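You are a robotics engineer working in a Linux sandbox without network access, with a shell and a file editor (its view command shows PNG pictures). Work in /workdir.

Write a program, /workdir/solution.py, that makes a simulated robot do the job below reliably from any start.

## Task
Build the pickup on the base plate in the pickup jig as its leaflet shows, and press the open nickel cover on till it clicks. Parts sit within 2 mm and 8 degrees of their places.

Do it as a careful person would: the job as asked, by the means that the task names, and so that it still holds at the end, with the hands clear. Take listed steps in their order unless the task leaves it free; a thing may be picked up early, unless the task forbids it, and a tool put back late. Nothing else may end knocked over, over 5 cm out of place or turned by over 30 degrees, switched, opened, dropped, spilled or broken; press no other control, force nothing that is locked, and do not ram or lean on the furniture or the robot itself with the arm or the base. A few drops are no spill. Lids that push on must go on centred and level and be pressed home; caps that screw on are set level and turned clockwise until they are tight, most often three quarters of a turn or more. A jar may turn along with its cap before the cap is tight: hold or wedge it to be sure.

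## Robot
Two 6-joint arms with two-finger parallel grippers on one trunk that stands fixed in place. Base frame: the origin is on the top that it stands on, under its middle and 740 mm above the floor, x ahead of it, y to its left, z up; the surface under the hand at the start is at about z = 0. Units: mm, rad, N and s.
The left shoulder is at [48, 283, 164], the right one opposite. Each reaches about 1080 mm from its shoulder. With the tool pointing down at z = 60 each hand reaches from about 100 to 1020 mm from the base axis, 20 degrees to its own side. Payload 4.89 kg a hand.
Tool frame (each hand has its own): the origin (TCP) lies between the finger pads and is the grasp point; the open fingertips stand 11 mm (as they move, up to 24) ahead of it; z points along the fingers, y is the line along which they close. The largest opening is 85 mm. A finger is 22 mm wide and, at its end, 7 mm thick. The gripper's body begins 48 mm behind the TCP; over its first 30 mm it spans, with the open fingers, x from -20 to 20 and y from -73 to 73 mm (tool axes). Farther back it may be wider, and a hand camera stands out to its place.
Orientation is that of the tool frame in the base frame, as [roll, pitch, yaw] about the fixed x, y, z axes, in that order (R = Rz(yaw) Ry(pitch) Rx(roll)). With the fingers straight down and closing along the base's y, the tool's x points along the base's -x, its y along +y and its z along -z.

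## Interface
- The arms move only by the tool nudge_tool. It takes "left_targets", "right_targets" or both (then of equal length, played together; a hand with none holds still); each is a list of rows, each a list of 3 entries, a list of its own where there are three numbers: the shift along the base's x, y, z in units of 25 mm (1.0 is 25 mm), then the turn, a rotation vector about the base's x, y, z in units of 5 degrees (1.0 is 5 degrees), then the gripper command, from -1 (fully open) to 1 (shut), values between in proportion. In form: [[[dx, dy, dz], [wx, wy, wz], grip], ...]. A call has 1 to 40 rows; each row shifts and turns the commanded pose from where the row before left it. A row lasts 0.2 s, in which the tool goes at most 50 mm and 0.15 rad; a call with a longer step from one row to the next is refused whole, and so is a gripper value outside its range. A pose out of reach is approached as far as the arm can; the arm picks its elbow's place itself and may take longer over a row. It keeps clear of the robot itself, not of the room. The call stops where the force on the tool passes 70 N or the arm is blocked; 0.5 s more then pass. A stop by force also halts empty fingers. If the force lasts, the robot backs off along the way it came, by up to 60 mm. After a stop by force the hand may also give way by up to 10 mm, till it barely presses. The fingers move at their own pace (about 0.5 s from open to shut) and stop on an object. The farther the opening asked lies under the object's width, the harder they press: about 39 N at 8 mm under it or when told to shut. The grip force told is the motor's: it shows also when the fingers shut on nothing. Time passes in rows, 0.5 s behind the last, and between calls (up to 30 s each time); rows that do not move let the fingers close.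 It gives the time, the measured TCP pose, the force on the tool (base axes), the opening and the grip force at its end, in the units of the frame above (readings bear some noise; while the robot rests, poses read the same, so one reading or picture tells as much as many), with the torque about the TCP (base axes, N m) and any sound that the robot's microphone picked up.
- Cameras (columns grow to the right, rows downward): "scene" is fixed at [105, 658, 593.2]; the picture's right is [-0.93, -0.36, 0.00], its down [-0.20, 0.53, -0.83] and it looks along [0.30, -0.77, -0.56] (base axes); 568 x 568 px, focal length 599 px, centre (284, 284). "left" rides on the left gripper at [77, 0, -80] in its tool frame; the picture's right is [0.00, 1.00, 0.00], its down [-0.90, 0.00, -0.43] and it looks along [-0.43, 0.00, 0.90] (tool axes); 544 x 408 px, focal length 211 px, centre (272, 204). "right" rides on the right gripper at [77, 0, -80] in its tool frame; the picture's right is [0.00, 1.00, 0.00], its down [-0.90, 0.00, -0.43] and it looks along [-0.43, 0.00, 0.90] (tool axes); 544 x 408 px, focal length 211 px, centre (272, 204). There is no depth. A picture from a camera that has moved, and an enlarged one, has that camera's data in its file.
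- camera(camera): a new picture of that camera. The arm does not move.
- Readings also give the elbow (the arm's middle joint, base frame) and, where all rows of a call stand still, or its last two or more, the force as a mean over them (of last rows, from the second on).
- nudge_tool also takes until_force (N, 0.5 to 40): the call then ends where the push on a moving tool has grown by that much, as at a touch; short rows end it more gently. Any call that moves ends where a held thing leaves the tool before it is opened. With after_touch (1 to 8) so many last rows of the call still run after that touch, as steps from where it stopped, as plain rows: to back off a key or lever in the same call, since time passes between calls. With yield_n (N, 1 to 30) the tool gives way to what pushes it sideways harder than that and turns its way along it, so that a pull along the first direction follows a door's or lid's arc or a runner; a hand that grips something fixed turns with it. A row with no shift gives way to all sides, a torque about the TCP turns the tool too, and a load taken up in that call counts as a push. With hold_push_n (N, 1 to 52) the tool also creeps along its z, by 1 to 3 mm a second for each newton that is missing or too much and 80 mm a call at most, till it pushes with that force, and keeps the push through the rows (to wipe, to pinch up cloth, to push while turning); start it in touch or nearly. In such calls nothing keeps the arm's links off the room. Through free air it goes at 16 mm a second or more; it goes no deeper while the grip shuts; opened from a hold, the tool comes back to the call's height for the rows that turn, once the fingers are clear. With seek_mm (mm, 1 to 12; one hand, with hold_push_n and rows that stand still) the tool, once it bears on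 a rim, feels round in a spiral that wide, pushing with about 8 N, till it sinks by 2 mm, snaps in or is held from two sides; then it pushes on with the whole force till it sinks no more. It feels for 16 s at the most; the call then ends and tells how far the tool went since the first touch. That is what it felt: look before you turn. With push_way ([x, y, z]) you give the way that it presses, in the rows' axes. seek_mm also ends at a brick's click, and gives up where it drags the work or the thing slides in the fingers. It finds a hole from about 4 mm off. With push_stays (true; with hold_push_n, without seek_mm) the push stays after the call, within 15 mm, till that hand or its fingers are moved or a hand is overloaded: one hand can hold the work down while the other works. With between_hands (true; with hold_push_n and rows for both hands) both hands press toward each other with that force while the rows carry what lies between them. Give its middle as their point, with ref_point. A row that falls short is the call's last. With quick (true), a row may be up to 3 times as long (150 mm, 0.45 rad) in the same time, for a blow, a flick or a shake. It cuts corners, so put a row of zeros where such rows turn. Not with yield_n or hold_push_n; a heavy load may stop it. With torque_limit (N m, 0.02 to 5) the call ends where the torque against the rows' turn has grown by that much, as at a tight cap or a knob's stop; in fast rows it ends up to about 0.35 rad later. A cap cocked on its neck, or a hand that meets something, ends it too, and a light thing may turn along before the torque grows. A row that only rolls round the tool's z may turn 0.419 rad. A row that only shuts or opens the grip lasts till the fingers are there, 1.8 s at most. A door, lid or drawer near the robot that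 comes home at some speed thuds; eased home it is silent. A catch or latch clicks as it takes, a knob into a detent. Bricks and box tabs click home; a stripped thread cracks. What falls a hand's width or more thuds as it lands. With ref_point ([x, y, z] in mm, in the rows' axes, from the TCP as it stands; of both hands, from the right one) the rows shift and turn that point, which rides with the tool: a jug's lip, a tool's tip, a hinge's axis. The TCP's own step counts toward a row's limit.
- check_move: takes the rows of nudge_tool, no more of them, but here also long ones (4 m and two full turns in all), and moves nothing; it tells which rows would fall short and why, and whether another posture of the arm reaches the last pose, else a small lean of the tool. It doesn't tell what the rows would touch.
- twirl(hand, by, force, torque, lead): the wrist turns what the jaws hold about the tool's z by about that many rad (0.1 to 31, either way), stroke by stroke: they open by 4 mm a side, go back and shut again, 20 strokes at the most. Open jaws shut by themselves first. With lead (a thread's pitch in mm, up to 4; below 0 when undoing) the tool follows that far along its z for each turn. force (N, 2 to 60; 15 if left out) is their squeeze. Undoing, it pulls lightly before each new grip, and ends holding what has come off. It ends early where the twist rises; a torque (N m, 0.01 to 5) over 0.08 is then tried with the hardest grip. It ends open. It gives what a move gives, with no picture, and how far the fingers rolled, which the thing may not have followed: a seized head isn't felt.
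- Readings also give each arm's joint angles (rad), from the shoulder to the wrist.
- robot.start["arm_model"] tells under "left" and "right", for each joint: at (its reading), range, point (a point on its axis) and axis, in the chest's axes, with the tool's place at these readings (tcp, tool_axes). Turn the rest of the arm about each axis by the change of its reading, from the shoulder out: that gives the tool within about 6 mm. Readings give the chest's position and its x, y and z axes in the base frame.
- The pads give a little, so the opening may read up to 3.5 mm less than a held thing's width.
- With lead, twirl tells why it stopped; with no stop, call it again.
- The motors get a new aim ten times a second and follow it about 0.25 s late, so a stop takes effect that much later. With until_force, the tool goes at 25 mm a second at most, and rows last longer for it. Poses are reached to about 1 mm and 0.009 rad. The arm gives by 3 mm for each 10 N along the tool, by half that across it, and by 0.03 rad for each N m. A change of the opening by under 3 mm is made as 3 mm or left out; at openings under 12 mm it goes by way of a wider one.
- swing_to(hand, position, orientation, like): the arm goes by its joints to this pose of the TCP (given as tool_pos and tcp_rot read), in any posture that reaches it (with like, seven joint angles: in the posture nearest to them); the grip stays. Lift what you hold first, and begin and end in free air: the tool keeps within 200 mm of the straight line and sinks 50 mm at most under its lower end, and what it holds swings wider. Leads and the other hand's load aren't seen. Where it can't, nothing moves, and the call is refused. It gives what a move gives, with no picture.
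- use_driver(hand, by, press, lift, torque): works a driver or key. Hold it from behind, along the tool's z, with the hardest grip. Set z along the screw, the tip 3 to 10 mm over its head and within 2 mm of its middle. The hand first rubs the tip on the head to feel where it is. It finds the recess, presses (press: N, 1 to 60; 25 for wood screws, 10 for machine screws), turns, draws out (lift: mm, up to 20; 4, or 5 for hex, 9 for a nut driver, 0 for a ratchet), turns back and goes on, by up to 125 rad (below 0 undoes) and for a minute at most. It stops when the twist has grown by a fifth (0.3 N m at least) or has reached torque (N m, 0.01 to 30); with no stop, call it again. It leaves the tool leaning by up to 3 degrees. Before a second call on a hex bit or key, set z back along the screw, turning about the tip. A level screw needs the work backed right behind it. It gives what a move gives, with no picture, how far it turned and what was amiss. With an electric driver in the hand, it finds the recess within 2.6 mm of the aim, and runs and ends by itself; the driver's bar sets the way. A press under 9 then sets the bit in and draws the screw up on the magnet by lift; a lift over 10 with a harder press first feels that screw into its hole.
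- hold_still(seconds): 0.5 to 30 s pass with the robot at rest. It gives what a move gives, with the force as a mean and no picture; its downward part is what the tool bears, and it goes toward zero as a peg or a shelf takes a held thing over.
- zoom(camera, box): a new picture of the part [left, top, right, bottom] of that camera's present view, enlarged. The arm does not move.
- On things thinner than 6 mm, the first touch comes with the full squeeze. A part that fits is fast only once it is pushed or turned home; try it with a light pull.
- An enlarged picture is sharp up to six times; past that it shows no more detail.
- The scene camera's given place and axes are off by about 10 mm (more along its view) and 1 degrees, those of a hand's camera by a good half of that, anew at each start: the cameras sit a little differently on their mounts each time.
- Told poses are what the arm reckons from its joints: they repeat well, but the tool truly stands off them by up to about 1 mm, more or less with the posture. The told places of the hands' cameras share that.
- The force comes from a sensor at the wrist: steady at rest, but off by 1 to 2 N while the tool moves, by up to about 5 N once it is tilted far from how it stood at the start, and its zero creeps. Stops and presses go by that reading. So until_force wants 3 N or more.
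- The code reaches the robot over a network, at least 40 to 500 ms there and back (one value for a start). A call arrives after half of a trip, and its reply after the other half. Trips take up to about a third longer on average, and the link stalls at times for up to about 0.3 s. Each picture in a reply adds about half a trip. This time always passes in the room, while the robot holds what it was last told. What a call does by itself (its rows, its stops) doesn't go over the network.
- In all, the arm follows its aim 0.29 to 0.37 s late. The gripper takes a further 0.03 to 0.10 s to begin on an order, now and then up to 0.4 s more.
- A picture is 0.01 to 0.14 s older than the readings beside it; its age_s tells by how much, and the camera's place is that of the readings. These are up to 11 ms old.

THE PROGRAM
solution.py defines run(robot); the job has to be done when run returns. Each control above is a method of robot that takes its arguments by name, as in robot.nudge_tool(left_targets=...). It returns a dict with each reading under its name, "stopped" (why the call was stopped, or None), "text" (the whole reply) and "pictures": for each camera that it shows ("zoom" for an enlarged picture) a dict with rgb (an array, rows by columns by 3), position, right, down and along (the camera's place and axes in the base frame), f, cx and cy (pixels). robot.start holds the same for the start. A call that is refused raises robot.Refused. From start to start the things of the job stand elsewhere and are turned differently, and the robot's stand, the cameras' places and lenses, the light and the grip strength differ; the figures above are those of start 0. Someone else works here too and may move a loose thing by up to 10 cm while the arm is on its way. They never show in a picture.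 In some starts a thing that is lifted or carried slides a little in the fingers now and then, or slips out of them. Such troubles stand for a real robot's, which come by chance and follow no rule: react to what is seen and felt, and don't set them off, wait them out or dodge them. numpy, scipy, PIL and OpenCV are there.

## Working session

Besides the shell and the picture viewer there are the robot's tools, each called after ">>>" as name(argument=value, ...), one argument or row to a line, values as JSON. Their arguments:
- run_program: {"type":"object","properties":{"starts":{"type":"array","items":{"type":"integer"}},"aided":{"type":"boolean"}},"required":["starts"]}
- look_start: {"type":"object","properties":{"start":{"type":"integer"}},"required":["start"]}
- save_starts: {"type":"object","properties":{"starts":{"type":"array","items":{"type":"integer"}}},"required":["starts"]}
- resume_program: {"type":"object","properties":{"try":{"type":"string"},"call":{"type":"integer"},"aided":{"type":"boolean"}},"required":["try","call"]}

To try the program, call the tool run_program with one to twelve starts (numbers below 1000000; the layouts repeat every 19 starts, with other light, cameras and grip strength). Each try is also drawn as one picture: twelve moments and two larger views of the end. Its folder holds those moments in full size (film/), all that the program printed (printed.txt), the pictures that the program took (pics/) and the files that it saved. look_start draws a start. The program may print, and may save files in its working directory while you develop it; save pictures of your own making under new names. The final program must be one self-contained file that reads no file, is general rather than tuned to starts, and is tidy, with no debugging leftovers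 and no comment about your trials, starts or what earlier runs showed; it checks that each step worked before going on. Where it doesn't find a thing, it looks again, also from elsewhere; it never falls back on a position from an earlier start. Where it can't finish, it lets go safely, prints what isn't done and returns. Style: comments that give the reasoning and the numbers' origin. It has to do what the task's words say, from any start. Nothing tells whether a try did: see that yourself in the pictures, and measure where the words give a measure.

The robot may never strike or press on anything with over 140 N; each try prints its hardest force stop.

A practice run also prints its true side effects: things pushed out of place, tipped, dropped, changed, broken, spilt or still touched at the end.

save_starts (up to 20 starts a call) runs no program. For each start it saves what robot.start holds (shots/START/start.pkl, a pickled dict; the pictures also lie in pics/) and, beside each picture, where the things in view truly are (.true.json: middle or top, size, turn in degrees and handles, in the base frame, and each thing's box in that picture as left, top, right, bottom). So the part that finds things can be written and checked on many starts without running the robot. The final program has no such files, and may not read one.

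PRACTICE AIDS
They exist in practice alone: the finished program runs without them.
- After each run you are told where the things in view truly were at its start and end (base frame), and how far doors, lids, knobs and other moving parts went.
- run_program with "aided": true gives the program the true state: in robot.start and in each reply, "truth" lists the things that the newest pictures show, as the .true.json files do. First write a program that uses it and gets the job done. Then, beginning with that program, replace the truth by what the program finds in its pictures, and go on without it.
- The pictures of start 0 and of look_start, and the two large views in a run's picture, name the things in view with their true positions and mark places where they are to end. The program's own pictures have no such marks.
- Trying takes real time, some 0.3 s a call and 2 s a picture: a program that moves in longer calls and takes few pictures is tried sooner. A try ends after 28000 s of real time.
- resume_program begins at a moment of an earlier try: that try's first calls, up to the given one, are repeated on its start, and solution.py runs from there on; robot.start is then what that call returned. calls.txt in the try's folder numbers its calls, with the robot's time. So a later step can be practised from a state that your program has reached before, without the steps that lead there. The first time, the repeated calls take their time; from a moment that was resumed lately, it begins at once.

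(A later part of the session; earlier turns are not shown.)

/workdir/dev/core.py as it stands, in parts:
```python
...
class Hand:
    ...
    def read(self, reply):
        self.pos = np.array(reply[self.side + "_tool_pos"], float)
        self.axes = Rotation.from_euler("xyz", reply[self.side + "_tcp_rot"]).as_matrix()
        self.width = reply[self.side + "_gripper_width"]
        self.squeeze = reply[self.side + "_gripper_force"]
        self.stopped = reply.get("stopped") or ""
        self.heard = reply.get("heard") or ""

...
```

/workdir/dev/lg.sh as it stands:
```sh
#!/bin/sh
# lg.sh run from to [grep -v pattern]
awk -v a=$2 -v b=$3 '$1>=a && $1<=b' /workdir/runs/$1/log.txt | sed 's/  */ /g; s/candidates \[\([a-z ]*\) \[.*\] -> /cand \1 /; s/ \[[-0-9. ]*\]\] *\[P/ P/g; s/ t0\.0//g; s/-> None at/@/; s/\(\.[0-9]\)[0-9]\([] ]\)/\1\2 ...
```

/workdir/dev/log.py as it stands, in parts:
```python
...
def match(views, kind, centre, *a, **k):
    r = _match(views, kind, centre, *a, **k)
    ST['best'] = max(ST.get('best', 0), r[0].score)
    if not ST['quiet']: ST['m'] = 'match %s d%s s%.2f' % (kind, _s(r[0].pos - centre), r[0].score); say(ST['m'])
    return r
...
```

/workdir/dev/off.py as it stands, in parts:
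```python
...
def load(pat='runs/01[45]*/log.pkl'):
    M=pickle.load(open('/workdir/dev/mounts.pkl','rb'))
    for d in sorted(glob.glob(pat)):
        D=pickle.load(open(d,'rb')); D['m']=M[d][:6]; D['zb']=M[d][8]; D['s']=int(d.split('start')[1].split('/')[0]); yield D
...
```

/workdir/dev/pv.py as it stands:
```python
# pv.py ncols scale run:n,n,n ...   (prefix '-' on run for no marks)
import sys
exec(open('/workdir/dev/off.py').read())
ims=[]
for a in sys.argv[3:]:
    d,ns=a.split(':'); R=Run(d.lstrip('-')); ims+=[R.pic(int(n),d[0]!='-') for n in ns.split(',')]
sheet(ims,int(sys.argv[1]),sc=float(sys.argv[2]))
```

View /workdir/pics/a.png

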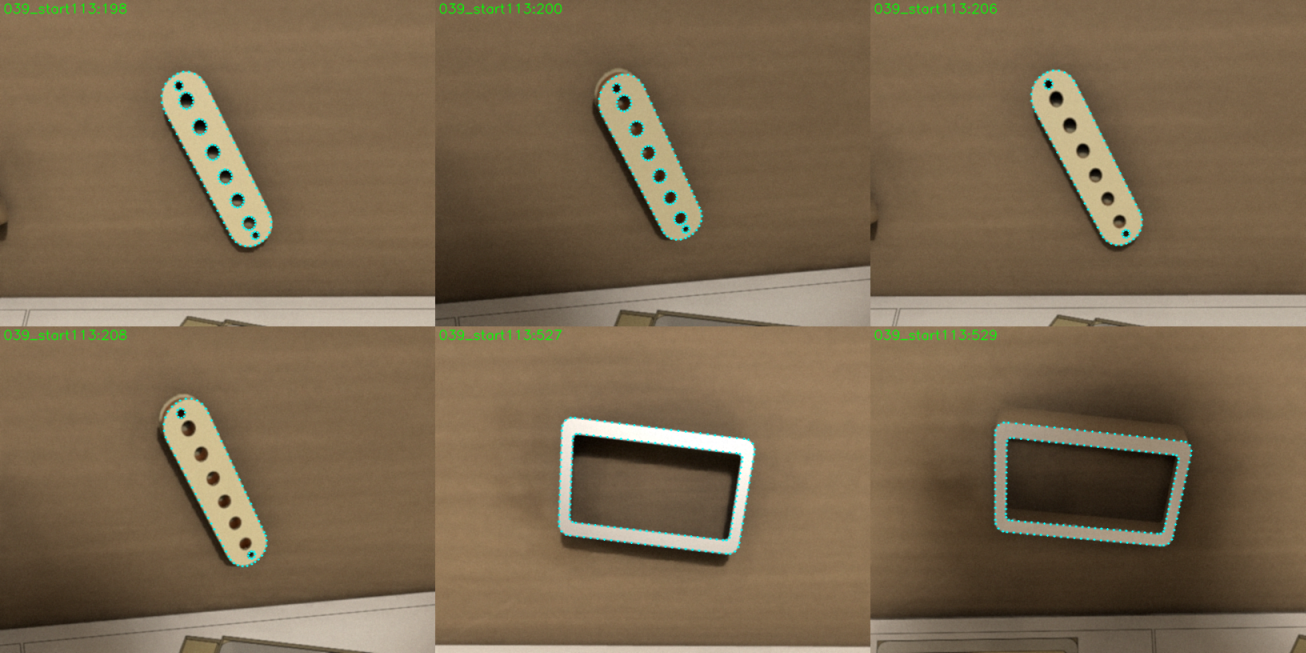

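```bash
cd /workdir; cat > dev/st3.py <<'EOF'
# st3.py prefixes... : confirm outcomes by kind: match score / fit score
import sys,glob,re
res={}
for pre in sys.argv[1:]:
  for d in sorted(glob.glob('/workdir/runs/%s*'%pre)):
    try: L=open(d+'/log.txt').read().split('\n')
    except: continue
    for l in L:
        m=re.match(r' *(\d+) +confirm \[(.*?) P\(.*-> (None|\[.*\]) m(\S+) P\((\S+) (\S+) (\S+) y\S+ t(\S+) s(\S+)\)',l)
        if m: res.setdefault((m[2],m[3]!='None'),[]).append((float(m[4]),float(m[9]),d[-3:]+':'+m[1]))
for k,v in sorted(res.items()):
    if k[1]: print(k,len(v),'low fit',' '.join('%d/%d'%(100*x[0],100*x[1]) for x in sorted(v,key=lambda x:x[1])[:7]),'| low m',' '.join('%d/%d'%(100*x[0],100*x[1]) for x in sorted(v)[:5]))
    else: print(k,len(v),' '.join('%d/%d(%s)'%(100*x[0],100*x[1],x[2]) for x in sorted(v)[::-1][:11]))
EOF
python dev/st3.py 036 037 038 039
```

```text
('black coil', False) 36 98/98(t60:161) 98/86(t71:159) 98/82(122:161) 98/73(116:161) 98/70(t59:162) 98/69(t38:193) 98/67(106:160) 98/64(119:159) 98/63(t57:194) 97/96(t77:226) 97/91(105:243)
('black coil', True) 47 low fit 85/72 86/73 86/78 80/79 82/79 90/80 90/82 | low m 80/79 82/79 83/87 83/90 84/83
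('cover', False) 5 82/50(113:683) 76/37(113:632) 59/33(113:586) 53/41(113:562) 53/30(113:590)
('cover', True) 45 low fit 99/70 99/74 99/76 99/77 99/87 98/87 98/88 | low m 98/87 98/88 98/89 98/97 98/98
('cream coil', False) 4 96/60(113:200) 4/2(t68:195) 4/1(113:204) 2/0(104:194)
('cream coil', True) 42 low fit 96/72 97/74 96/77 98/78 96/80 98/81 95/83 | low m 93/90 94/88 94/90 94/99 95/83
('magnet', True) 50 low fit 77/64 91/76 95/77 99/82 91/83 98/83 98/83 | low m 77/64 86/98 89/97 91/76 91/83
('overturned coil', True) 1 low fit 96/82 | low m 96/82
('overturned cover', False) 4 54/31(113:594) 52/37(113:566) 50/23(113:598) 15/6(113:570)
('overturned cover', True) 2 low fit 97/94 95/99 | low m 95/99 97/94
('slug', False) 314 81/48(t68:416) 81/48(t67:470) 81/44(106:426) 81/43(101:457) 80/41(t57:503) 79/33(122:1094) 78/37(119:380) 77/47(t71:385) 77/46(105:538) 77/43(t67:407) 76/51(111:459)
('slug', True) 244 low fit 82/70 82/72 80/73 80/74 84/74 78/75 84/75 | low m 74/79 74/83 75/77 76/92 76/93
('spacer', False) 15 88/97(t62:547) 87/95(t62:430) 87/94(t62:391) 86/95(t62:508) 85/82(t62:625) 84/95(108:161) 82/83(t62:161) 80/89(108:194) 72/82(t62:586) 70/54(t62:352) 68/74(t62:469)
('spacer', True) 88 low fit 86/69 97/80 98/81 97/83 98/86 98/88 98/88 | low m 85/92 86/69 86/99 92/100 95/100
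('tipped cover', False) 8 65/52(113:578) 63/55(113:554) 62/56(113:574) 60/57(113:558) 54/61(113:610) 50/56(113:602) 50/55(113:582) 28/28(113:606)
('tipped cover', True) 1 low fit 89/79 | low m 89/79
('tipped spacer', False) 5 76/57(t62:165) 73/74(t62:289) 56/57(t62:305) 53/44(t62:309) 50/42(t62:293)
('tipped spacer', True) 11 low fit 78/65 78/66 78/67 82/67 79/67 82/68 79/69 | low m 78/65 78/66 78/67 79/67 79/69
('tumbled slug', False) 118 70/64(t61:556) 68/64(t62:1164) 68/52(t65:619) 65/49(t68:420) 63/39(115:599) 61/56(t61:524) 61/52(t62:1100) 60/49(t57:511) 60/41(115:709) 59/37(115:466) 59/34(122:807)
('tumbled slug', True) 25 low fit 68/83 67/87 74/90 71/92 82/92 83/92 72/92 | low m 67/87 68/83 71/92 71/92 72/92
```

```bash
cd /workdir; W=150 sh dev/lg.sh 039_start115 485 760 "open_to\|lower\| match\|survey\|cand " | head -70
```

```text
 486 confirm [slug P(344.8 470.3 14.1 y-0.0 s0.60) [317.6 529.2 352.9]] -> None m0.4 P(343.1 469.9 40.9 y0.0 s0.37)
 490 confirm [slug P(300.3 823.3 14.1 y-0.0 s0.60) [306.7 671.6 351.8]] -> None m0.5 P(307.2 817.2 38.7 y-0.0 s0.38)
 494 confirm [slug P(232.3 301.3 14.1 y-0.0 s0.60) [338.3 374.2 354.0]] -> [slug P(232.1 301.2 14.1 y-0.0 s0.73) V492 True] m0.7 P(232.4 301.0 15.1 y0
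 495 > grasp [G(150,12,7) P(232.1 301.2 14.1 y-0.0 s0.73)] t=851
 505 take -> G(150,12,7)
 505 > park [12] t=872
 505 free_spots [0] -> [[[434.3 339.8 0.1] 8.2] [[444.3 339.8 0.1] 8.0] [[434.3 329.8 0.1] 6.6] [[444.3 329.8 0.1] 6.4] [[434.3 319.8 0.1] 5.1] [[444.
 506 > set_down [[434.3 339.8 0.1] R(y8.2 t12.0)] t=872
 517 seated [slug(0, 15.0) V517] -> False
 517 > attempt [slug(0, 15.0)] t=896
 523 confirm [slug P(434.3 340.9 14.1 y-0.0 s0.97) [428.0 349.8 353.8]] -> [slug P(434.2 340.6 14.1 y-0.0 s0.99) V521 True] m0.9 P(434.2 340.6 15.0 y-
 524 > grasp [G(-15,0,6) P(434.2 340.6 14.1 y-0.0 s0.99)] t=904
 534 take -> G(-15,0,6)
 534 > put [slug(0, 15.0)] t=922
 545 line_up [slug(0, 15.0)] @ [331.5 514.6 75.7] F [-0.7 0.4 0.5] w 4.8 q 27.6 
 546 insert [slug 62.9] -> True
 551 seated [slug(0, 15.0) V551] -> True
 551 > attempt [slug(0, 25.0)] t=945
 555 confirm [slug P(302.3 555.8 14.1 y-0.0 s0.58) [317.6 529.2 352.9]] -> None m0.4 P(302.8 557.0 16.1 y0.0 s0.30)
 559 confirm [slug P(305.8 924.8 14.1 y-0.0 s0.55) [306.7 671.6 351.8]] -> None m0.5 P(308.4 915.4 23.2 y-0.0 s0.46)
 563 confirm [slug P(351.8 296.8 14.1 y-0.0 s0.54) [338.3 374.2 354.0]] -> None m0.3 P(350.7 295.7 12.8 y0.0 s0.41)
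 567 confirm [slug P(374.8 608.3 14.1 y-0.0 s0.54) [398.4 525.5 353.5]] -> None m0.4 P(377.1 608.7 14.9 y-0.0 s0.41)
 571 confirm [slug P(546.3 405.8 14.1 y-0.0 s0.53) [398.4 525.5 353.5]] -> None m0.4 P(529.8 420.6 58.8 y0.0 s0.51)
 575 confirm [slug P(384.3 964.3 14.1 y-0.0 s0.51) [306.7 671.6 351.8]] -> None m0.2 P(387.9 972.3 11.5 y-0.0 s0.47)
 579 confirm [slug P(546.8 392.3 14.1 y-0.0 s0.50) [398.4 525.5 353.5]] -> None m0.5 P(530.6 407.1 54.7 y0.0 s0.45)
 583 confirm [slug P(438.3 736.3 14.1 y-0.0 s0.50) [397.6 671.9 351.9]] -> None m0.2 P(434.1 737.4 17.3 y0.0 s0.27)
 587 confirm [slug P(366.3 742.3 14.1 y-0.0 s0.49) [397.6 671.9 351.9]] -> None m0.3 P(374.1 727.9 53.7 y0.0 s0.15)
 591 confirm [slug P(362.3 443.8 14.1 y-0.0 s0.49) [317.6 529.2 352.9]] -> None m0.3 P(366.8 442.7 20.2 y-0.0 s0.26)
 595 confirm [tumbled slug P(245.8 188.3 2.5 y-24.0 t45.8 s0.68) [332.0 353.1 353.6]] -> None m0.3 P(247.5 192.7 12.9 y-36.9 t46.1 s0.37)
 599 confirm [tumbled slug P(310.8 823.3 2.5 y-88.0 s0.67) [306.7 671.6 351.8]] -> None m0.6 P(308.3 823.7 16.7 y-90.0 t0.7 s0.39)
 603 confirm [tumbled slug P(305.8 927.8 2.5 y-0.0 s0.67) [306.7 671.6 351.8]] -> None m0.5 P(301.0 913.3 14.9 y0.1 t0.8 s0.48)
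 607 confirm [tumbled slug P(307.3 891.3 2.5 y8.0 t45.8 s0.66) [306.7 671.6 351.8]] -> None m0.5 P(314.2 866.5 34.9 y-0.2 t3.8 s0.45)
 611 confirm [tumbled slug P(300.3 823.8 2.5 y8.0 s0.66) [306.7 671.6 351.8]] -> None m0.5 P(307.9 813.8 27.5 y-0.7 t1.1 s0.50)
 615 confirm [tumbled slug P(307.3 947.3 2.5 y-16.0 t45.8 s0.65) [306.7 671.6 351.8]] -> None m0.4 P(312.6 918.1 41.9 y-1.4 t3.2 s0.49)
 619 confirm [tumbled slug P(551.3 414.3 2.5 y48.0 t45.8 s0.64) [398.4 525.5 353.5]] -> None m0.4 P(541.6 421.0 24.3 y46.3 t45.8 s0.40)
 623 confirm [tumbled slug P(360.8 140.3 2.5 y8.0 t45.8 s0.64) [338.3 374.2 354.0]] -> None m0.3 P(353.3 151.4 25.7 y4.1 t44.5 s0.39)
 627 confirm [tumbled slug P(551.8 386.8 2.5 y48.0 t45.8 s0.63) [398.4 525.5 353.5]] -> None m0.4 P(541.3 394.3 25.0 y35.9 t43.2 s0.56)
 631 confirm [tumbled slug P(337.8 971.3 2.5 y8.0 t45.8 s0.63) [306.7 671.6 351.8]] -> None m0.5 P(331.8 967.9 13.3 y-0.1 t2.9 s0.33)
 635 confirm [tumbled slug P(551.8 400.3 2.5 y40.0 t45.8 s0.63) [398.4 525.5 353.5]] -> None m0.4 P(541.3 408.1 24.6 y34.5 t47.4 s0.40)
 639 confirm [tumbled slug P(550.8 428.3 2.5 y48.0 t45.8 s0.62) [398.4 525.5 353.5]] -> None m0.4 P(540.1 434.5 27.3 y43.3 t55.2 s0.51)
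 643 confirm [tumbled slug P(413.3 241.3 2.5 y-0.0 t45.8 s0.60) [397.3 380.4 354.2]] -> None m0.1 P(414.2 255.6 41.7 y-11.2 t46.1 s0.02)
 647 confirm [tumbled slug P(408.3 621.8 2.5 y32.0 t45.8 s0.60) [398.4 525.5 353.5]] -> None m0.1 P(406.8 617.8 37.5 y31.0 t46.5 s0.04)
 651 confirm [tumbled slug P(262.8 690.8 2.5 y8.0 t45.8 s0.59) [317.6 529.2 352.9]] -> None m0.3 P(260.8 687.6 7.0 y-0.3 t0.5 s0.47)
 655 confirm [tumbled slug P(330.8 490.8 2.5 y88.0 t45.8 s0.58) [317.6 529.2 352.9]] -> None m0.4 P(322.4 494.2 42.5 y90.3 t2.8 s0.30)
 659 confirm [tumbled slug P(226.8 296.8 2.5 y-56.0 t45.8 s0.57) [338.3 374.2 354.0]] -> None m0.1 P(232.6 305.6 21.7 y-60.7 t0.1 s0.04)
 663 confirm [tumbled slug P(286.3 392.8 2.5 y48.0 t45.8 s0.57) [317.6 529.2 352.9]] -> None m0.4 P(286.2 394.6 7.0 y51.3 t46.0 s0.34)
 667 confirm [tumbled slug P(411.8 827.3 2.5 y-16.0 t45.8 s0.56) [397.6 671.9 351.9]] -> None m0.4 P(416.0 825.0 5.8 y0.3 t0.8 s0.45)
 671 confirm [tumbled slug P(378.3 611.8 2.5 y-64.0 t45.8 s0.56) [317.6 529.2 352.9]] -> None m0.4 P(378.2 612.4 3.1 y-50.7 t42.6 s0.39)
 675 confirm [tumbled slug P(330.8 479.3 2.5 y80.0 t45.8 s0.55) [317.6 529.2 352.9]] -> None m0.4 P(327.4 486.6 5.0 y91.5 t3.1 s0.37)
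 679 confirm [tumbled slug P(309.3 815.3 2.5 y-88.0 s0.54) [306.7 671.6 351.8]] -> None m0.5 P(305.3 809.1 10.7 y-89.9 s0.41)
 701 confirm [slug P(308.8 835.8 14.1 y-0.0 s0.71) [294.5 610.4 351.5]] -> None m0.6 P(307.0 816.5 44.2 y-0.0 s0.41)
 705 confirm [tumbled slug P(333.8 544.3 2.5 y88.0 s0.73) [335.6 472.5 353.6]] -> None m0.4 P(334.5 541.9 20.4 y90.4 t2.0 s0.49)
 709 confirm [tumbled slug P(333.8 457.3 2.5 y-88.0 s0.72) [335.6 472.5 353.6]] -> None m0.6 P(336.5 459.5 29.1 y-91.8 t3.8 s0.41)
 713 confirm [tumbled slug P(182.3 544.3 2.5 y-88.0 t45.8 s0.71) [226.1 641.0 352.2]] -> [tumbled slug P(181.7 544.5 2.5 y-76.1 s0.77) V711 True] m0.6
 713 > turn_over [[tumbled slug P(181.7 544.5 2.5 y-76.1 s0.77) V711 True]] t=1284
 731 free_spots [170] -> [[[444.3 509.8 0.1] 92.8] [[444.3 499.8 0.1] 91.5] [[424.3 519.8 0.1] 80.9] [[434.3 499.8 0.1] 92.3] [[444.3 489.8 0.1] 90.2]
 733 > grasp [G(90,-24,-7) P(181.7 544.5 2.5 y-76.1 s0.77)] t=1312
 743 take -> G(90,-24,-7)
 743 > set_down [[444.3 509.8 0.1] R(y92.9 t24.0) 4.0] t=1331
 754 seated [slug(0, 25.0) V754] -> False
 754 > attempt [slug(0, 25.0)] t=1358
 760 confirm [tumbled slug P(445.1 506.4 2.5 y8.0 s0.72) [436.5 504.1 354.0]] -> [tumbled slug P(444.8 505.9 2.5 y5.0 s0.98) V758 True] m0.7 P(444.8 5
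 760 > turn_over [[tumbled slug P(444.8 505.9 2.5 y5.0 s0.98) V758 True]] t=1371
 760 > grasp [G(90,-65,-9) P(444.8 505.9 2.5 y5.0 s0.98)] t=1371
```

```bash
cd /workdir; W=140 sh dev/lg.sh 039_start122 255 1240 "open_to\| match\|survey\|cand \|-> None m\|seated\|line_up\|> grasp\|insert\|> put\|lower.*\]\] ->\|take ->\|free_spots" | sed 's/confirm \[.* -> //' | head -120
```

```text
 267 !! None stopped in row 4 (left hand): the held thing left the tool; the commanded pose is now the measured one
 267 X put Lost('the part slipped out of the fingers')
 272 > attempt [slug(0, -25.0)] t=470
 282 [tumbled slug P(372.6 1.9 7.0 y-2.7 t44.8 s0.94) V280
 282 > turn_over [[tumbled slug P(372.6 1.9 7.0 y-2.7 t44.8 s0.94) V280 False]] t=492
 301 !! left hand would fall short: row 6, 7 (row 6: the arm would meet the other arm; short by 4.0 mm and 0.017 rad; another posture of the
 302 !! left hand would fall short: row 6, 7 (row 6: the arm would meet the other arm; short by 13.0 mm and 0.0 rad; no clear posture reache
 314 > set_down [[175.3 -50.0 -0.4] R(y-90.3) 4.0] t=539
 319 lower [[175.3 -50.0 21.4] 3.0 0.8] -> 8.1 at [176.5 -50.5 29.6] F [0.2 -0.3 1.0] w 4.8 q 24.8 STOP
 325 > attempt [slug(0, -25.0)] t=565
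 331 [slug P(256.3 -134.9 13.5 y-0.0 s1.00) V329 True] m0.8 P(256.3 -
 355 lower [[332.5 -126.0 70.4] 5 0.6] -> 0.6 at [332.7 -126.2 71.1] F [0.3 0.1 0.6] w 4.8 q 25.2 
 360 > attempt [slug(0, -15.0)] t=613
 368 [slug P(402.5 13.2 13.5 y-0.0 s1.00) V366 True] m0.9 P(402.5 13.2 1
 392 lower [[331.8 -114.7 69.7] 5 0.6] -> 0.0 at [331.5 -114.3 69.8] F [0.3 -0.5 0.8] w 4.8 q 24.3 
 397 > attempt [slug(0, -5.0)] t=663
 421 [tumbled slug P(309.4 -21.3 1.9 y-3.2 s1.00) V419 T
 421 > turn_over [[tumbled slug P(309.4 -21.3 1.9 y-3.2 s1.00) V419 True]] t=716
 451 > set_down [[165.3 -160.0 -0.4] R(y-81.7) 4.0] t=763
 456 lower [[165.3 -160.0 21.4] 3.0 0.8] -> 2.3 at [165.4 -161.0 23.8] F [0.2 -0.5 1.2] w 4.5 q 24.5 STOP
 462 > attempt [slug(0, -5.0)] t=790
 468 [slug P(244.2 -168.0 13.5 y-0.0 s1.00) V466 True] m0.8 P(244.2 
 490 lower [[332.3 -104.7 69.6] 5 0.6] -> -0.3 at [332.4 -105.0 69.3] F [-0.2 -0.1 0.8] w 4.8 q 25.3 
 495 > attempt [slug(0, 5.0)] t=836
 539 [tumbled slug P(381.0 -171.8 1.9 y6.0 s0.98) V537 T
 539 > turn_over [[tumbled slug P(381.0 -171.8 1.9 y6.0 s0.98) V537 True]] t=915
 558 !! left hand would fall short: row 7, 8 (row 7: the arm would meet the other arm; short by 12.0 mm and 0.0 rad; no clear posture reache
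 559 !! left hand would fall short: row 7, 8 (row 7: the arm would meet the other arm; short by 5.0 mm and 0.035 rad; no clear posture reach
 560 !! left hand would fall short: row 7, 8 (row 7: the arm would meet the other arm; short by 39.0 mm and 0.227 rad; no clear posture reac
 561 !! left hand would fall short: row 8 (row 8: the arm would meet the other arm; short by 69.0 mm and 0.0 rad; another posture of the arm
 562 !! left hand would fall short: row 7, 8 (row 7: the arm would meet the other arm; short by 18.0 mm and 0.105 rad; no clear posture reac
 563 !! left hand would fall short: row 7, 8 (row 7: the arm would meet the other arm; short by 33.0 mm and 0.192 rad; no clear posture reac
 564 !! left hand would fall short: row 6, 7 (row 6: the arm would meet the other arm; short by 5.0 mm and 0.017 rad; another posture of the
 565 !! left hand would fall short: row 7, 8 (row 7: the arm would meet the other arm; short by 43.0 mm and 0.244 rad; no clear posture reac
 566 !! left hand would fall short: row 6, 7 (row 6: the arm would meet the other arm; short by 14.0 mm and 0.0 rad; no clear posture reache
 576 grasp -> False
 586 grasp -> False
 596 grasp -> False
 606 grasp -> False
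 616 grasp -> False
 628 > set_down [[235.3 -120.0 -0.4] R(y-103.5 t12.0) 4.0] t=1041
 633 lower [[235.3 -120.0 23.2] 3.0 0.8] -> 2.3 at [235.3 -120.0 25.6] F [-0.5 -0.3 0.5] w 4.5 q 24.8 STOP
 639 > attempt [slug(0, 5.0)] t=1065
 661 [tumbled slug P(171.9 -53.3 1.9 y1.3 s0.98) V659 Tr
 661 > turn_over [[tumbled slug P(171.9 -53.3 1.9 y1.3 s0.98) V659 True]] t=1098
 680 !! left hand would fall short: row 7, 8 (row 7: the arm would meet the other arm; short by 29.0 mm and 0.209 rad; no clear posture reac
 681 !! left hand would fall short: row 6, 7 (row 6: the arm would meet the other arm; short by 13.0 mm and 0.087 rad; no clear posture reac
 682 !! left hand would fall short: row 7, 8 (row 7: the arm would meet the other arm; short by 34.0 mm and 0.227 rad; no clear posture reac
 683 !! left hand would fall short: row 5, 6, 7 (row 5: joint 3 at its end (1 is at the shoulder); short by 3.0 mm and 0.017 rad; no clear p
 695 > set_down [[285.3 150.0 -0.4] R(y2.1) 4.0] t=1145
 700 lower [[285.3 150.0 21.4] 3.0 0.8] -> 2.5 at [285.1 149.1 24.0] F [-0.1 -0.4 0.9] w 4.5 q 24.8 STOP
 706 > attempt [slug(0, 5.0)] t=1170
 732 [tumbled slug P(284.0 149.1 1.9 y-87.9 s0.96) V730 True] 
 732 > turn_over [[tumbled slug P(284.0 149.1 1.9 y-87.9 s0.96) V730 True]] t=1209
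 742 > set_down [[285.3 150.0 -0.4] R(y2.1 t21.0)] t=1229
 747 lower [[285.3 150.0 23.8] 3.0 0.8] -> 3.0 at [285.8 149.9 26.9] F [-0.3 -0.7 1.3] w 4.8 q 25.0 STOP
 753 > attempt [slug(0, 5.0)] t=1254
 759 [slug P(301.8 150.2 13.5 y-0.0 s1.00) V757 True] m0.9 P(301.8 150
 782 lower [[333.4 -95.1 70.2] 5 0.6] -> -0.1 at [333.6 -94.7 70.1] F [-0.4 -0.7 0.6] w 4.8 q 24.9 
 787 > attempt [slug(0, 15.0)] t=1301
 871 [tumbled slug P(236.0 -117.6 1.9 y-13.6 s0.98) V869 Tru
 871 > turn_over [[tumbled slug P(236.0 -117.6 1.9 y-13.6 s0.98) V869 True]] t=1436
 901 > set_down [[185.3 80.0 -0.4] R(y-93.2) 4.0] t=1481
 906 lower [[185.3 80.0 21.4] 3.0 0.8] -> 2.4 at [185.0 79.8 23.9] F [-1.0 -1.3 0.6] w 4.5 q 25.0 STOP
 912 > attempt [slug(0, 15.0)] t=1509
 930 [tumbled slug P(184.9 79.7 1.9 y-3.0 s0.99) V928 True] m0.7 
 930 > turn_over [[tumbled slug P(184.9 79.7 1.9 y-3.0 s0.99) V928 True]] t=1534
 940 > set_down [[185.3 80.0 -0.4] R(y-93.2 t21.0)] t=1557
 941 !! None stopped in row 6 (left hand): the held thing left the tool; the commanded pose is now the measured one
 941 X set_down Lost('the part slipped out of the fingers')
 941 X turn_over Lost('the part slipped out of the fingers')
 946 > attempt [slug(0, 15.0)] t=1567
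 960 [tumbled slug P(129.7 83.6 1.9 y-94.9 s0.91) V958 Tru
 960 > turn_over [[tumbled slug P(129.7 83.6 1.9 y-94.9 s0.91) V958 True]] t=1587
 990 > set_down [[175.3 10.0 -0.4] R(y-71.1) 4.0] t=1633
 995 lower [[175.3 10.0 21.4] 3.0 0.8] -> 2.3 at [175.6 9.8 23.8] F [-0.4 -0.8 0.7] w 4.8 q 25.2 STOP
1001 > attempt [slug(0, 15.0)] t=1658
1011 [tumbled slug P(175.7 10.1 1.9 y18.8 s0.98) V1009 True] m0.7
1011 > turn_over [[tumbled slug P(175.7 10.1 1.9 y18.8 s0.98) V1009 True]] t=1672
1021 > set_down [[175.3 10.0 -0.4] R(y-71.1 t21.0)] t=1694
1026 lower [[175.3 10.0 23.8] 3.0 0.8] -> 3.5 at [175.7 9.9 27.4] F [-0.7 -1.3 0.8] w 4.8 q 24.8 STOP
1032 > attempt [slug(0, 15.0)] t=1719
1038 [slug P(181.5 -5.3 13.5 y-0.0 s1.00) V1036 True] m0.8 P(181.5 -5.3 
1061 lower [[332.7 -84.0 69.5] 5 0.6] -> -0.3 at [332.4 -84.2 69.2] F [-0.7 -0.9 0.5] w 4.8 q 24.7 
1066 > attempt [slug(0, 25.0)] t=1765
1114 [tumbled slug P(165.9 -161.9 1.9 y8.2 s0.96) V1112 True] 
1114 > turn_over [[tumbled slug P(165.9 -161.9 1.9 y8.2 s0.96) V1112 True]] t=1857
1144 > set_down [[175.3 70.0 -0.4] R(y-80.6) 4.0] t=1902
1149 lower [[175.3 70.0 21.4] 3.0 0.8] -> 2.8 at [176.2 69.8 24.3] F [-0.9 -1.3 0.7] w 4.5 q 25.5 STOP
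1155 > attempt [slug(0, 25.0)] t=1927
1165 [tumbled slug P(175.8 71.3 1.9 y8.9 s0.94) V1163 True] m0.7 P
1165 > turn_over [[tumbled slug P(175.8 71.3 1.9 y8.9 s0.94) V1163 True]] t=1941
1174 X grasp Lost('the fingers did not close on the tumbled slug')
1174 X turn_over Lost('the fingers did not close on the tumbled slug')
1180 > attempt [slug(0, 25.0)] t=1975
1190 [tumbled slug P(175.6 71.4 1.9 y7.5 s0.98) V1188 True] m0.7 P
1190 > turn_over [[tumbled slug P(175.6 71.4 1.9 y7.5 s0.98) V1188 True]] t=1990
1199 X grasp Lost('the fingers did not close on the tumbled slug')
1199 X turn_over Lost('the fingers did not close on the tumbled slug')
1205 > attempt [slug(0, 25.0)] t=2024
1215 [tumbled slug P(174.6 71.7 1.9 y9.2 s0.98) V1213 True] m0.7 P
1215 > turn_over [[tumbled slug P(174.6 71.7 1.9 y9.2 s0.98) V1213 True]] t=2038
1225 > set_down [[175.3 70.0 -0.4] R(y-80.6 t21.0)] t=2060
1230 lower [[175.3 70.0 23.8] 3.0 0.8] -> 3.7 at [175.7 69.9 27.6] F [-0.7 -1.8 0.0] w 4.8 q 25.0 STOP
1236 > attempt [slug(0, 25.0)] t=2084
```

```bash
cd /workdir; W=150 sh dev/lg.sh 039_start122 567 628 "survey\|cand \|-> None m\|seated\|open_to \[1\|take ->\|free_spots" ; W=150 sh dev/lg.sh 039_start122 1165 1225 "survey\|cand \|-> None m\|seated\|take ->\|free_spots\|cream\|slug top\|black\|confirm\|turn_over\|attempt"; python dev/pv.py 3 0.8 039_start122:537,574,584,624,1172,1222
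```

```text
 568 > grasp [G(-90,0,0) P(381.0 -171.8 1.9 y6.0 s0.98)] t=941
 572 match tumbled slug d[-0.7 -0.7 0.0] s0.8 fit P(380.3 -172.5 1.9 y6.1 s0.89)
 573 lower [[380.3 -172.5 37.3]] -> 0.1 at [379.6 -173.5 37.5] F [0.2 0.1 1.6] w 12.8 q 0.1 
 574 match tumbled slug d[0.3 0.1 0.0] s0.8 fit P(380.5 -172.3 1.9 y6.1 s0.90)
 576 lower [[380.5 -172.3 22.9]] -> 10.9 at [380.2 -172.4 33.9] F [0.5 -0.3 1.5] w 12.8 q 0.0 STOP
 576 grasp -> False
 577 > grasp [G(0,0,0) P(381.0 -171.8 1.9 y6.0 s0.98)] t=958
 581 open_to [23.0] @ [381.5 -172.9 95.1] F [-0.2 -0.2 0.2] w 22.7 q 0.0 
 582 match tumbled slug d[-0.3 -0.1 0.0] s0.9 fit P(380.7 -172.0 1.9 y6.1 s0.90)
 583 lower [[380.7 -172.0 37.4]] -> 0.8 at [381.6 -172.3 38.3] F [-0.2 -0.2 0.4] w 22.7 q 0.1 
 584 match tumbled slug d[0.3 0.0 0.0] s0.9 fit P(381.0 -171.9 1.9 y6.0 s0.87)
 586 lower [[381.0 -171.9 23.0]] -> 10.5 at [380.9 -172.3 33.6] F [0.1 0.0 1.7] w 22.7 q 0.2 STOP
 586 grasp -> False
 587 > grasp [G(90,0,0) P(381.0 -171.8 1.9 y6.0 s0.98)] t=974
 592 match tumbled slug d[-0.4 0.1 0.0] s0.9 fit P(380.4 -171.7 1.9 y6.0 s0.94)
 593 lower [[380.4 -171.7 37.3]] -> 1.4 at [380.2 -172.3 38.8] F [-0.3 0.1 1.0] w 14.1 q 0.1 
 594 match tumbled slug d[-0.3 -0.1 0.0] s0.7 fit P(380.2 -171.9 1.9 y6.0 s0.92)
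 596 lower [[380.2 -171.9 22.9]] -> 10.9 at [380.2 -171.7 33.9] F [0.8 -0.7 1.2] w 13.6 q 0.0 STOP
 596 grasp -> False
 597 > grasp [G(0,0,10) P(381.0 -171.8 1.9 y6.0 s0.98)] t=990
 601 open_to [23.0] @ [390.3 -171.5 94.7] F [-0.3 0.2 0.3] w 22.7 q 0.0 
 602 match tumbled slug d[-0.1 -0.1 0.0] s0.9 fit P(380.9 -171.9 1.9 y6.0 s0.90)
 603 lower [[390.5 -170.9 37.4]] -> 0.5 at [391.2 -170.8 38.0] F [-0.4 -0.1 0.9] w 22.7 q 0.1 
 604 match tumbled slug d[0.1 0.1 0.0] s0.9 fit P(381.0 -171.8 1.9 y6.1 s0.85)
 606 lower [[390.7 -170.8 23.0]] -> 1.3 at [390.2 -170.4 24.4] F [-0.2 -0.3 0.6] w 22.7 q 0.2 
 606 grasp -> False
 607 > grasp [G(0,0,-10) P(381.0 -171.8 1.9 y6.0 s0.98)] t=1007
 611 open_to [23.0] @ [371.3 -173.3 95.1] F [0.1 -0.2 0.2] w 22.7 q 0.1 
 612 match tumbled slug d[0.0 0.0 0.0] s0.9 fit P(381.0 -171.9 1.9 y6.4 s0.94)
 613 lower [[371.3 -172.9 37.4]] -> 1.0 at [371.2 -173.3 38.5] F [0.0 0.2 3.0] w 23.2 q 0.4 
 614 match tumbled slug d[0.0 0.1 0.0] s0.8 fit P(380.9 -171.7 1.9 y5.8 s0.84)
 616 lower [[371.3 -172.7 23.0]] -> 15.4 at [371.3 -173.2 38.5] F [0.1 -0.5 3.0] w 22.7 q 0.1 STOP
 616 grasp -> False
 617 > grasp [G(-90,12,7) P(381.0 -171.8 1.9 y6.0 s0.98)] t=1020
 622 match tumbled slug d[-0.3 -0.7 0.0] s0.8 fit P(380.7 -172.6 1.9 y6.1 s0.90)
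 623 lower [[380.9 -174.4 39.0]] -> -0.7 at [380.6 -174.3 38.3] F [0.0 -0.9 0.4] w 14.1 q 0.1 
 624 match tumbled slug d[0.1 0.0 0.0] s0.8 fit P(380.7 -172.6 1.9 y6.1 s0.91)
 626 lower [[380.9 -174.4 24.7]] -> 0.8 at [381.3 -174.1 25.6] F [-0.4 -0.1 0.6] w 14.1 q 0.0 STOP
 627 open_to [0.3] @ [381.3 -174.1 25.5] F [-0.2 -0.2 0.3] w 4.5 q 24.7 
 628 > set_down [[235.3 -120.0 -0.4] R(y-103.5 t12.0) 4.0] t=1041
1165 > grasp [G(-90,-65,-9) P(175.8 71.3 1.9 y8.9 s0.94)] t=1941
1168 open_to [13.8] @ [178.7 52.1 94.5] F [-1.2 0.8 1.2] w 14.1 q 0.0 
1169 match tumbled slug d[-0.7 -0.4 0.0] s0.8 fit P(175.2 70.9 1.9 y9.1 s0.99)
1170 lower [[178.1 52.4 33.5]] -> 0.6 at [179.1 52.1 34.1] F [-1.5 0.8 1.4] w 14.1 q 0.0 
1171 match tumbled slug d[0.0 0.3 0.0] s0.8 fit P(175.3 71.1 1.9 y9.0 s0.99)
1173 lower [[178.2 52.6 19.1]] -> 0.8 at [178.1 52.3 19.9] F [-1.6 0.9 2.4] w 14.1 q 0.1 STOP
1174 open_to [0.3] @ [178.1 52.3 19.9] F [-1.6 0.8 1.5] w 4.8 q 4.6 
1174 X grasp Lost('the fingers did not close on the tumbled slug')
1175 open_to [12.8] @ [178.1 52.3 19.9] F [-1.6 0.9 2.1] w 12.8 q 0.0 
1190 > grasp [G(-90,-65,-9) P(175.6 71.4 1.9 y7.5 s0.98)] t=1990
1193 open_to [13.8] @ [179.1 52.5 95.2] F [-1.1 1.1 1.6] w 12.8 q 0.1 
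1194 match tumbled slug d[-0.7 -0.1 0.0] s0.9 fit P(174.8 71.3 1.9 y7.5 s1.00)
1195 lower [[177.3 52.8 33.5]] -> 0.9 at [176.6 53.0 34.4] F [-1.4 0.5 1.5] w 12.8 q 0.0 
1196 match tumbled slug d[0.1 -0.1 0.0] s0.8 fit P(174.9 71.2 1.9 y7.7 s0.94)
1198 lower [[177.4 52.7 19.1]] -> 0.8 at [177.1 52.4 19.9] F [-1.7 1.1 2.3] w 12.8 q 0.1 
1199 open_to [0.3] @ [177.1 52.4 19.9] F [-1.4 0.8 1.5] w 4.8 q 4.5 
1199 X grasp Lost('the fingers did not close on the tumbled slug')
1200 open_to [12.8] @ [177.1 52.4 19.9] F [-1.4 0.6 1.7] w 12.8 q 0.0 
1215 > grasp [G(-90,-65,-9) P(174.6 71.7 1.9 y9.2 s0.98)] t=2038
1218 open_to [13.8] @ [177.9 53.4 94.5] F [-0.9 0.8 1.0] w 12.8 q 0.0 
1219 match tumbled slug d[-0.9 -0.1 0.0] s0.8 fit P(173.6 71.6 1.9 y9.3 s0.95)
1220 lower [[176.7 53.1 33.5]] -> 0.6 at [176.7 53.4 34.1] F [-1.3 1.0 1.7] w 12.8 q 0.1 
1221 match tumbled slug d[0.4 0.0 0.0] s0.9 fit P(174.1 71.5 1.9 y9.2 s0.96)
1223 lower [[177.1 53.1 19.1]] -> 1.0 at [176.7 53.0 20.1] F [-1.4 0.9 5.1] w 12.8 q 0.2 
1224 open_to [0.3] @ [176.7 52.9 20.0] F [-1.8 0.6 5.6] w 4.8 q 25.1 
1225 > set_down [[175.3 70.0 -0.4] R(y-80.6 t21.0)] t=2060Traceback (most recent call last):
  File "/workdir/dev/pv.py", line 6, in <module>
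    d,ns=a.split(':'); R=Run(d.lstrip('-')); ims+=[R.pic(int(n),d[0]!='-') for n in ns.split(',')]
                                                   ~~~~~^^^^^^^^^^^^^^^^^^
  File "<string>", line 33, in pic
  File "<string>", line 30, in view
ValueError: 1172 is not in list
```

```bash
cd /workdir; for a in "038_start110 72 91" "039_start123 72 93" "038_start108 138 155" "039_start114 108 149"; do echo "== $a"; W=130 sh dev/lg.sh $a "survey\|cand \|-> None m\|take ->\|free_spots\|insert\|> put\|attempt\|check_hold" | grep -v "open_to \[[0-9][0-9]\.[0-9]\] .* q 0\.[0-9] $" ; done; grep -n "^117[2-5]\|^122[2-5]" runs/039_start122/calls.txt | cut -c1-200
```

```text
== 038_start110 72 91
 72 lower [[320.7 156.0 38.0]] -> 0.5 at [320.7 156.7 38.6] F [0.0 -0.3 0.1] w 22.8 q 0.1 
 73 open_to [8.0] @ [320.8 156.7 38.6] F [0.4 0.3 0.7] w 12.2 q 17.1 
 78 match magnet d[-0.6 0.0 0.0] s0.8 fit P(333.4 -61.5 74.8 y0.7 t0.2 s0.74)
 80 match magnet d[0.0 0.0 0.0] s0.8 fit P(333.8 -60.3 49.9 y0.2 t0.1 s0.84)
 81 match plate d[-0.6 1.5 0.0] s0.7 fit P(333.5 1.1 26.4 y0.0 s0.73)
 84 line_up [magnet(0, 0)] @ [333.8 2.4 56.1] F [-0.2 -0.6 0.1] w 12.2 q 16.7 
 85 lower [[333.9 2.0 48.0] 6 0.7] -> 2.1 at [333.8 2.4 50.2] F [-0.1 0.8 5.2] w 12.2 q 16.1 
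 91 match plate d[0.3 -1.5 0.0] s0.8 fit P(333.9 -0.4 26.4 y0.3 s0.94)
 91 match magnet d[-1.2 0.6 0.0] s0.9 fit P(332.5 0.3 30.4 y0.2 s0.72)
 91 seated [magnet(0, 0) V91] -> False
== 039_start123 72 93
 72 lower [[271.0 201.5 37.5]] -> 0.8 at [271.4 201.3 38.4] F [0.5 0.2 -0.1] w 20.1 q 0.2 
 73 open_to [8.0] @ [271.4 201.4 38.4] F [0.1 -0.2 2.6] w 12.3 q 21.2 
 78 match magnet d[1.8 0.3 0.0] s0.8 fit P(287.3 110.7 73.9 y-179.5 t0.5 s0.63)
 80 match magnet d[0.0 0.3 0.0] s0.9 fit P(285.8 110.1 49.0 y-179.6 t0.5 s0.65)
 81 match plate d[1.5 -0.6 0.0] s0.7 fit P(287.0 49.5 25.9 y0.2 s0.87)
 86 line_up [magnet(0, 0)] @ [286.0 49.3 55.6] F [0.5 -0.3 -0.1] w 12.3 q 20.7 
 87 lower [[285.5 49.1 47.9] 6 0.7] -> 2.4 at [286.1 49.6 50.4] F [0.2 0.5 0.4] w 12.3 q 20.5 STOP
 93 match plate d[-1.2 0.3 0.0] s0.8 fit P(285.9 50.0 25.9 y0.3 s0.95)
 93 match magnet d[0.9 0.6 0.0] s0.9 fit P(286.9 50.8 29.9 y0.7 s0.68)
 93 seated [magnet(0, 0) V93] -> False
== 038_start108 138 155
 141 match spacer d[0.9 0.3 0.0] s0.9 fit P(378.6 -100.4 79.8 y0.3 t0.1 s0.92)
 143 match spacer d[0.0 -0.3 0.0] s0.9 fit P(377.4 -101.0 56.6 y0.3 t0.1 s0.93)
 144 match plate d[-0.3 -0.3 0.0] s0.8 fit P(335.1 -100.3 26.1 y0.4 s0.77)
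 148 line_up [spacer(12.6, 0)] @ [356.9 -99.9 58.3] F [0.5 -0.1 -0.2] w 54.1 q 17.8 
 149 lower [[356.9 -99.7 42.4] 6 0.7] -> 3.7 at [356.5 -99.8 46.2] F [0.5 -0.3 1.8] w 54.1 q 17.3 STOP
 155 match plate d[0.3 0.3 0.0] s0.8 fit P(335.3 -100.0 26.1 y0.2 s0.91)
 155 match spacer d[-1.5 -0.3 0.0] s0.9 fit P(346.5 -100.4 30.1 y0.2 s0.88)
 155 seated [spacer(12.6, 0) V155] -> False
== 039_start114 108 149
 112 match spacer d[0.6 0.0 0.0] s0.6 fit P(353.3 -0.0 80.1 y2.1 t0.3 s0.80)
 114 match spacer d[0.0 -0.3 0.0] s0.9 fit P(353.4 -0.7 58.2 y0.6 t0.3 s0.82)
 115 match plate d[-0.3 0.0 0.0] s0.8 fit P(335.3 -0.4 26.6 y0.6 s0.94)
 120 line_up [spacer(-12.6, 0)] @ [312.9 -0.7 58.7] F [0.1 0.1 -0.1] w 54.0 q 23.7 
 121 lower [[312.8 -0.2 43.0] 6 0.7] -> 3.5 at [312.8 -0.5 46.6] F [0.2 -0.5 2.1] w 54.0 q 23.3 STOP
 127 match plate d[0.0 0.3 0.0] s0.8 fit P(335.4 0.1 26.6 y0.1 s0.93)
 127 match spacer d[-0.6 -1.2 0.0] s0.9 fit P(322.3 -1.2 30.6 y-0.6 s0.85)
 127 seated [spacer(-12.6, 0) V127] -> False
 133 confirm [spacer P(322.2 -1.1 34.6 y-0.0 s0.73) [316.7 0.7 359.6]] -> [spacer P(322.1 -1.1 30.4 y-0.8 t6.7 s0.69) V131 False] 
 134 > grasp [G(0,0,-12) P(322.1 -1.1 30.4 y-0.8 t6.7 s0.69)] t=188
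 138 match spacer d[0.3 0.9 0.0] s0.9 fit P(322.5 -0.3 30.4 y-4.4 t6.7 s0.82)
 139 lower [[310.0 0.5 59.3]] -> -0.1 at [310.0 0.8 59.2] F [-0.7 0.1 0.2] w 63.2 q 0.0 
 140 match spacer d[-0.3 0.3 0.0] s0.9 fit P(322.1 0.0 30.4 y-5.6 t6.7 s0.75)
 142 lower [[309.6 1.2 43.9]] -> -0.0 at [309.1 0.9 43.9] F [-0.2 0.2 1.0] w 63.2 q 0.0 
 143 X grasp Lost('the fingers did not close on the spacer')
 143 X take Lost('the fingers did not close on the spacer')
 149 match plate d[0.3 -0.6 0.0] s0.8 fit P(335.6 -0.3 26.6 y0.3 s0.95)
 149 match spacer d[0.9 -2.1 0.0] s0.9 fit P(323.7 -2.6 30.6 y1.3 s0.78)
 149 seated [spacer(-12.6, 0) V149] -> False
1172:1172 1956.9 s nudge_tool
1173:1173 1960.0 s nudge_tool
1174:1174 1966.0 s nudge_tool
1175:1175 1967.3 s nudge_tool
1222:1222 2053.7 s nudge_tool
1223:1223 2056.8 s nudge_tool
1224:1224 2058.4 s nudge_tool
1225:1225 2060.1 s nudge_tool
```

```bash
cd /workdir; cat > dev/st4.py <<'EOF'
# st4.py prefixes... : the plate's drift in the jig after each step (from the program's measurements)
import sys,glob,re,numpy as np
P=r'fit P\((\S+) (\S+) (\S+) y(\S+)'
for pre in sys.argv[1:]:
  for d in sorted(glob.glob('/workdir/runs/%s*'%pre)):
    try: L=open(d+'/log.txt').read().split('\n')
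    except: continue
    import pickle
    p0=np.array([e for e in pickle.load(open(d+'/ev.pkl','rb')) if e[0]=='state'][0][2]['plate'][0][:2]); cur=None; out=[]
    for l in L:
        m=re.search(P,l)
        if m:
            p=np.array([float(x) for x in m.groups()[:2]])
            if 'match plate' in l: cur=p
            if 'match cream' in l and abs(p[0]+9-p0[0])<3 and float(m[3])<45: cur=p+[9,0]
            if 'match cover' in l and abs(p[0]-p0[0])<3 and float(m[3])<46: cur=p
        m=re.search(r'seated \[(\w+).*V\d+\] -> True',l)
        if m: out.append('%s %4.1f %4.1f'%(m[1][:2],*(cur-p0)))
    print(d[-3:],'%.1f %.1f'%tuple(p0),' | '.join(out[:6]+out[-2:]))
EOF
python dev/st4.py 038 039
```

```text
100 335.7 -100.5 ma  0.1 -0.0 | sp  0.2 -0.6 | sp  0.0 -0.7 | bl -0.1 -0.7 | cr  0.2 -0.3 | sl  0.2 -0.3 | sl -0.0 -1.3 | co -0.1 -1.5
101 336.5 -0.7 ma  0.5 -0.3 | sp  0.5  0.2 | sp  0.5  0.1 | bl  0.5  0.0 | cr  1.0  0.3 | sl  0.9  0.3 | sl  0.9  0.4 | co  0.8 -0.4
102 285.2 -50.1 ma  0.2  0.1 | sp  0.3  0.3 | sp  0.1 -0.4 | bl  0.3 -0.3 | cr  0.3  0.5 | sl  0.1  0.5 | sl -0.3 -1.3 | co  0.6 -1.4
103 336.3 -99.7 ma -0.1 -0.1 | sp -0.1 -0.1 | sp  0.1  0.2 | bl  0.0  0.1 | cr  0.4 -0.3 | sl  0.3 -0.1 | sl -0.2 -0.2 | co  0.4 -0.3
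104 285.3 49.9 ma -0.3  0.3 | sp -0.1  0.8 | sp -0.1  0.6 | bl -0.3  0.8 | cr  0.4  1.6 | sl  0.5  1.5 | sl  0.3  1.6 | co  0.9  1.0
105 335.1 -0.6 ma  0.5 -0.3 | sp  0.2 -0.1 | sp  0.3 -0.4 | bl  0.3 -0.6 | cr  0.4 -0.3 | sl  0.1 -0.2 | sl  0.1  0.0 | co  0.6 -0.8
106 336.7 0.2 ma  0.4 -0.2 | sp  0.5 -0.0 | sp  0.6 -0.7 | bl  0.6 -0.6 | cr  1.1 -0.8 | sl  0.9 -0.8 | sl  0.4 -1.3 | co  0.7 -1.5
107 334.6 0.3 ma  0.2  0.1 | sp  0.3  0.1 | sp  0.1  0.0 | bl  0.2  0.1 | cr  0.6 -0.1 | sl  0.8 -0.3 | sl  0.7 -0.6 | co  0.8 -0.9
108 335.1 -100.0 ma  0.1  0.1 | sp  0.1 -0.2 | sp  0.3  0.4 | bl  0.2  0.5 | cr  0.6 -0.4 | sl  0.1 -0.7 | sl  0.0 -1.2 | co  0.5 -0.9
109 335.2 0.1 ma  0.1 -0.2 | sp  0.3  0.1 | sp  0.4  0.4 | bl  0.7  0.5 | cr  0.9  0.9 | sl  0.8  0.6 | sl  0.8  0.9 | co -0.9 -0.3
110 334.0 -0.4 ma -0.1 -0.3 | sp -0.1 -1.2 | sp -0.2 -1.2 | bl -0.5 -1.1 | cr  0.1 -1.2 | sl -0.1 -1.4 | sl -0.0 -1.5 | co -0.1 -1.4
111 335.1 0.3 ma -0.4 -0.1 | sp -0.2 -0.5 | sp -0.2 -0.3 | bl -0.1 -0.9 | cr -0.1 -0.9 | sl -0.0 -0.6 | sl  0.3 -0.6 | co  0.3 -1.1
112 285.7 -49.3 ma  0.1 -0.1 | sp  0.0 -0.6 | sp  0.4 -0.7 | bl  0.4 -0.5 | cr  0.4 -0.9 | sl  0.2 -1.0 | sl  0.2 -0.7 | co  0.6 -1.4
113 335.4 -100.3 ma -0.0  0.0 | sp -0.1  0.1 | sp -0.0  0.3 | bl -0.1  0.4 | cr  0.3 -0.1 | sl  0.5  0.2 | sl  0.2  0.2 | co  0.5  0.5
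114 335.5 -0.4 ma -0.0 -0.1 | sp -0.3 -0.9 | sp -0.0 -0.6 | bl  0.1 -0.6 | cr  0.4 -0.8 | sl  0.4 -0.7 | sl  0.2 -0.8 | co  0.7 -0.9
115 334.8 499.3 ma -0.2  0.0 | sp  0.0  0.4 | sp  0.0  0.8 | bl  0.1  0.9 | cr -0.5  0.4 | sl -0.5  0.5 | sl -0.7  0.2 | co -1.1  1.4
116 335.4 0.2 ma  0.1  0.1 | sp  0.5 -0.4 | sp  0.4 -0.5 | bl  0.4 -0.7 | cr  0.5 -1.2 | sl  0.5 -1.1 | sl  0.1 -1.2 | co  0.6 -1.1
117 285.3 49.9 ma  0.2 -0.2 | sp  0.6  0.4 | sp  0.4  0.8 | bl  0.7  0.8 | cr  0.5  1.6 | sl  0.2  1.6 | sl -0.1  1.0 | co  1.0  1.3
118 335.1 100.5 ma  0.4  0.3 | sp  0.2  0.9 | sp  0.4  0.3 | bl  0.4  0.2 | cr  0.7  0.3 | sl  0.5  0.1 | sl  0.7  0.8 | co  0.8  0.4
119 335.6 -99.7 ma -0.0 -0.0 | sp  0.1  0.0 | sp  0.0  0.4 | bl  0.3  0.3 | cr -0.2  0.1 | sl -0.0  0.3 | sl -0.6 -1.4 | co -0.4 -1.0
120 336.8 0.4 ma -0.2  0.1 | sp -0.3 -0.1 | sp -0.2  0.1 | bl  0.1 -0.0 | cr  0.1  0.1 | sl  0.2  0.3 | sl -0.2  0.3 | co -0.3 -0.1
121 286.5 -50.1 ma  0.4 -0.1 | sp  0.4 -0.2 | sp  0.4  0.1 | bl  0.2 -0.1 | cr  1.0 -0.7 | sl  0.4 -0.5 | sl  0.1 -1.0 | co  0.3 -1.2
122 335.1 -99.7 ma  0.2 -0.1 | sp  0.3  0.2 | sp  0.3 -0.2 | bl  0.4 -0.3 | cr  0.6  0.1 | sl  0.2 -0.1 | sl  0.5 -1.3 | co  0.8 -1.2
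123 285.5 49.9 ma  0.3 -0.0 | sp  0.3  0.3 | sp  0.3  0.2 | bl  0.5  0.4 | cr  1.0 -0.1 | sl  0.8  0.1 | sl  0.3  0.3 | co  0.9  0.7
```

```bash
cd /workdir; grep -h "tie_to_fingers" runs/03[1-9]*/log.txt | sed 's/.* s//' | sort | tr '\n' ' '; echo; python - <<'EOF'
import glob,pickle,re
out=[]
for d in sorted(glob.glob('/workdir/runs/03[1-9]*')):
    try: L=open(d+'/log.txt').read()
    except: continue
    m=re.search(r'tie_to_fingers.* s(\S+)',L)
    if m and float(m[1])<.72: out.append((d[-12:],m[1],re.search(r'(\d+) +tie_to',L)[1]))
print(out)
EOF
grep -l "overturned coil.*True\]\|overturned coil.*False\]" runs/*/log.txt; python dev/pv.py 2 1 039_start115:41 039_start113:41
```

```text
0.54 0.62 0.63 0.64 0.65 0.69 0.69 0.70 0.70 0.71 0.72 0.73 0.74 0.75 0.76 0.76 0.76 0.77 0.78 0.78 0.78 0.79 0.80 0.80 0.80 0.81 0.81 0.81 0.81 0.81 0.82 0.82 0.82 0.82 0.82 0.82 0.82 0.82 0.83 0.83 0.83 0.83 0.83 0.83 0.86 0.87 0.90 0.90 0.91 0.95 0.95 
[('/031_start45', '0.70', '41'), ('/031_start48', '0.54', '41'), ('/031_start49', '0.70', '41'), ('/036_start57', '0.69', '41'), ('038_start103', '0.64', '41'), ('038_start105', '0.69', '41'), ('038_start107', '0.71', '41'), ('039_start115', '0.63', '41'), ('039_start118', '0.65', '41')]
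runs/039_start113/log.txt
```

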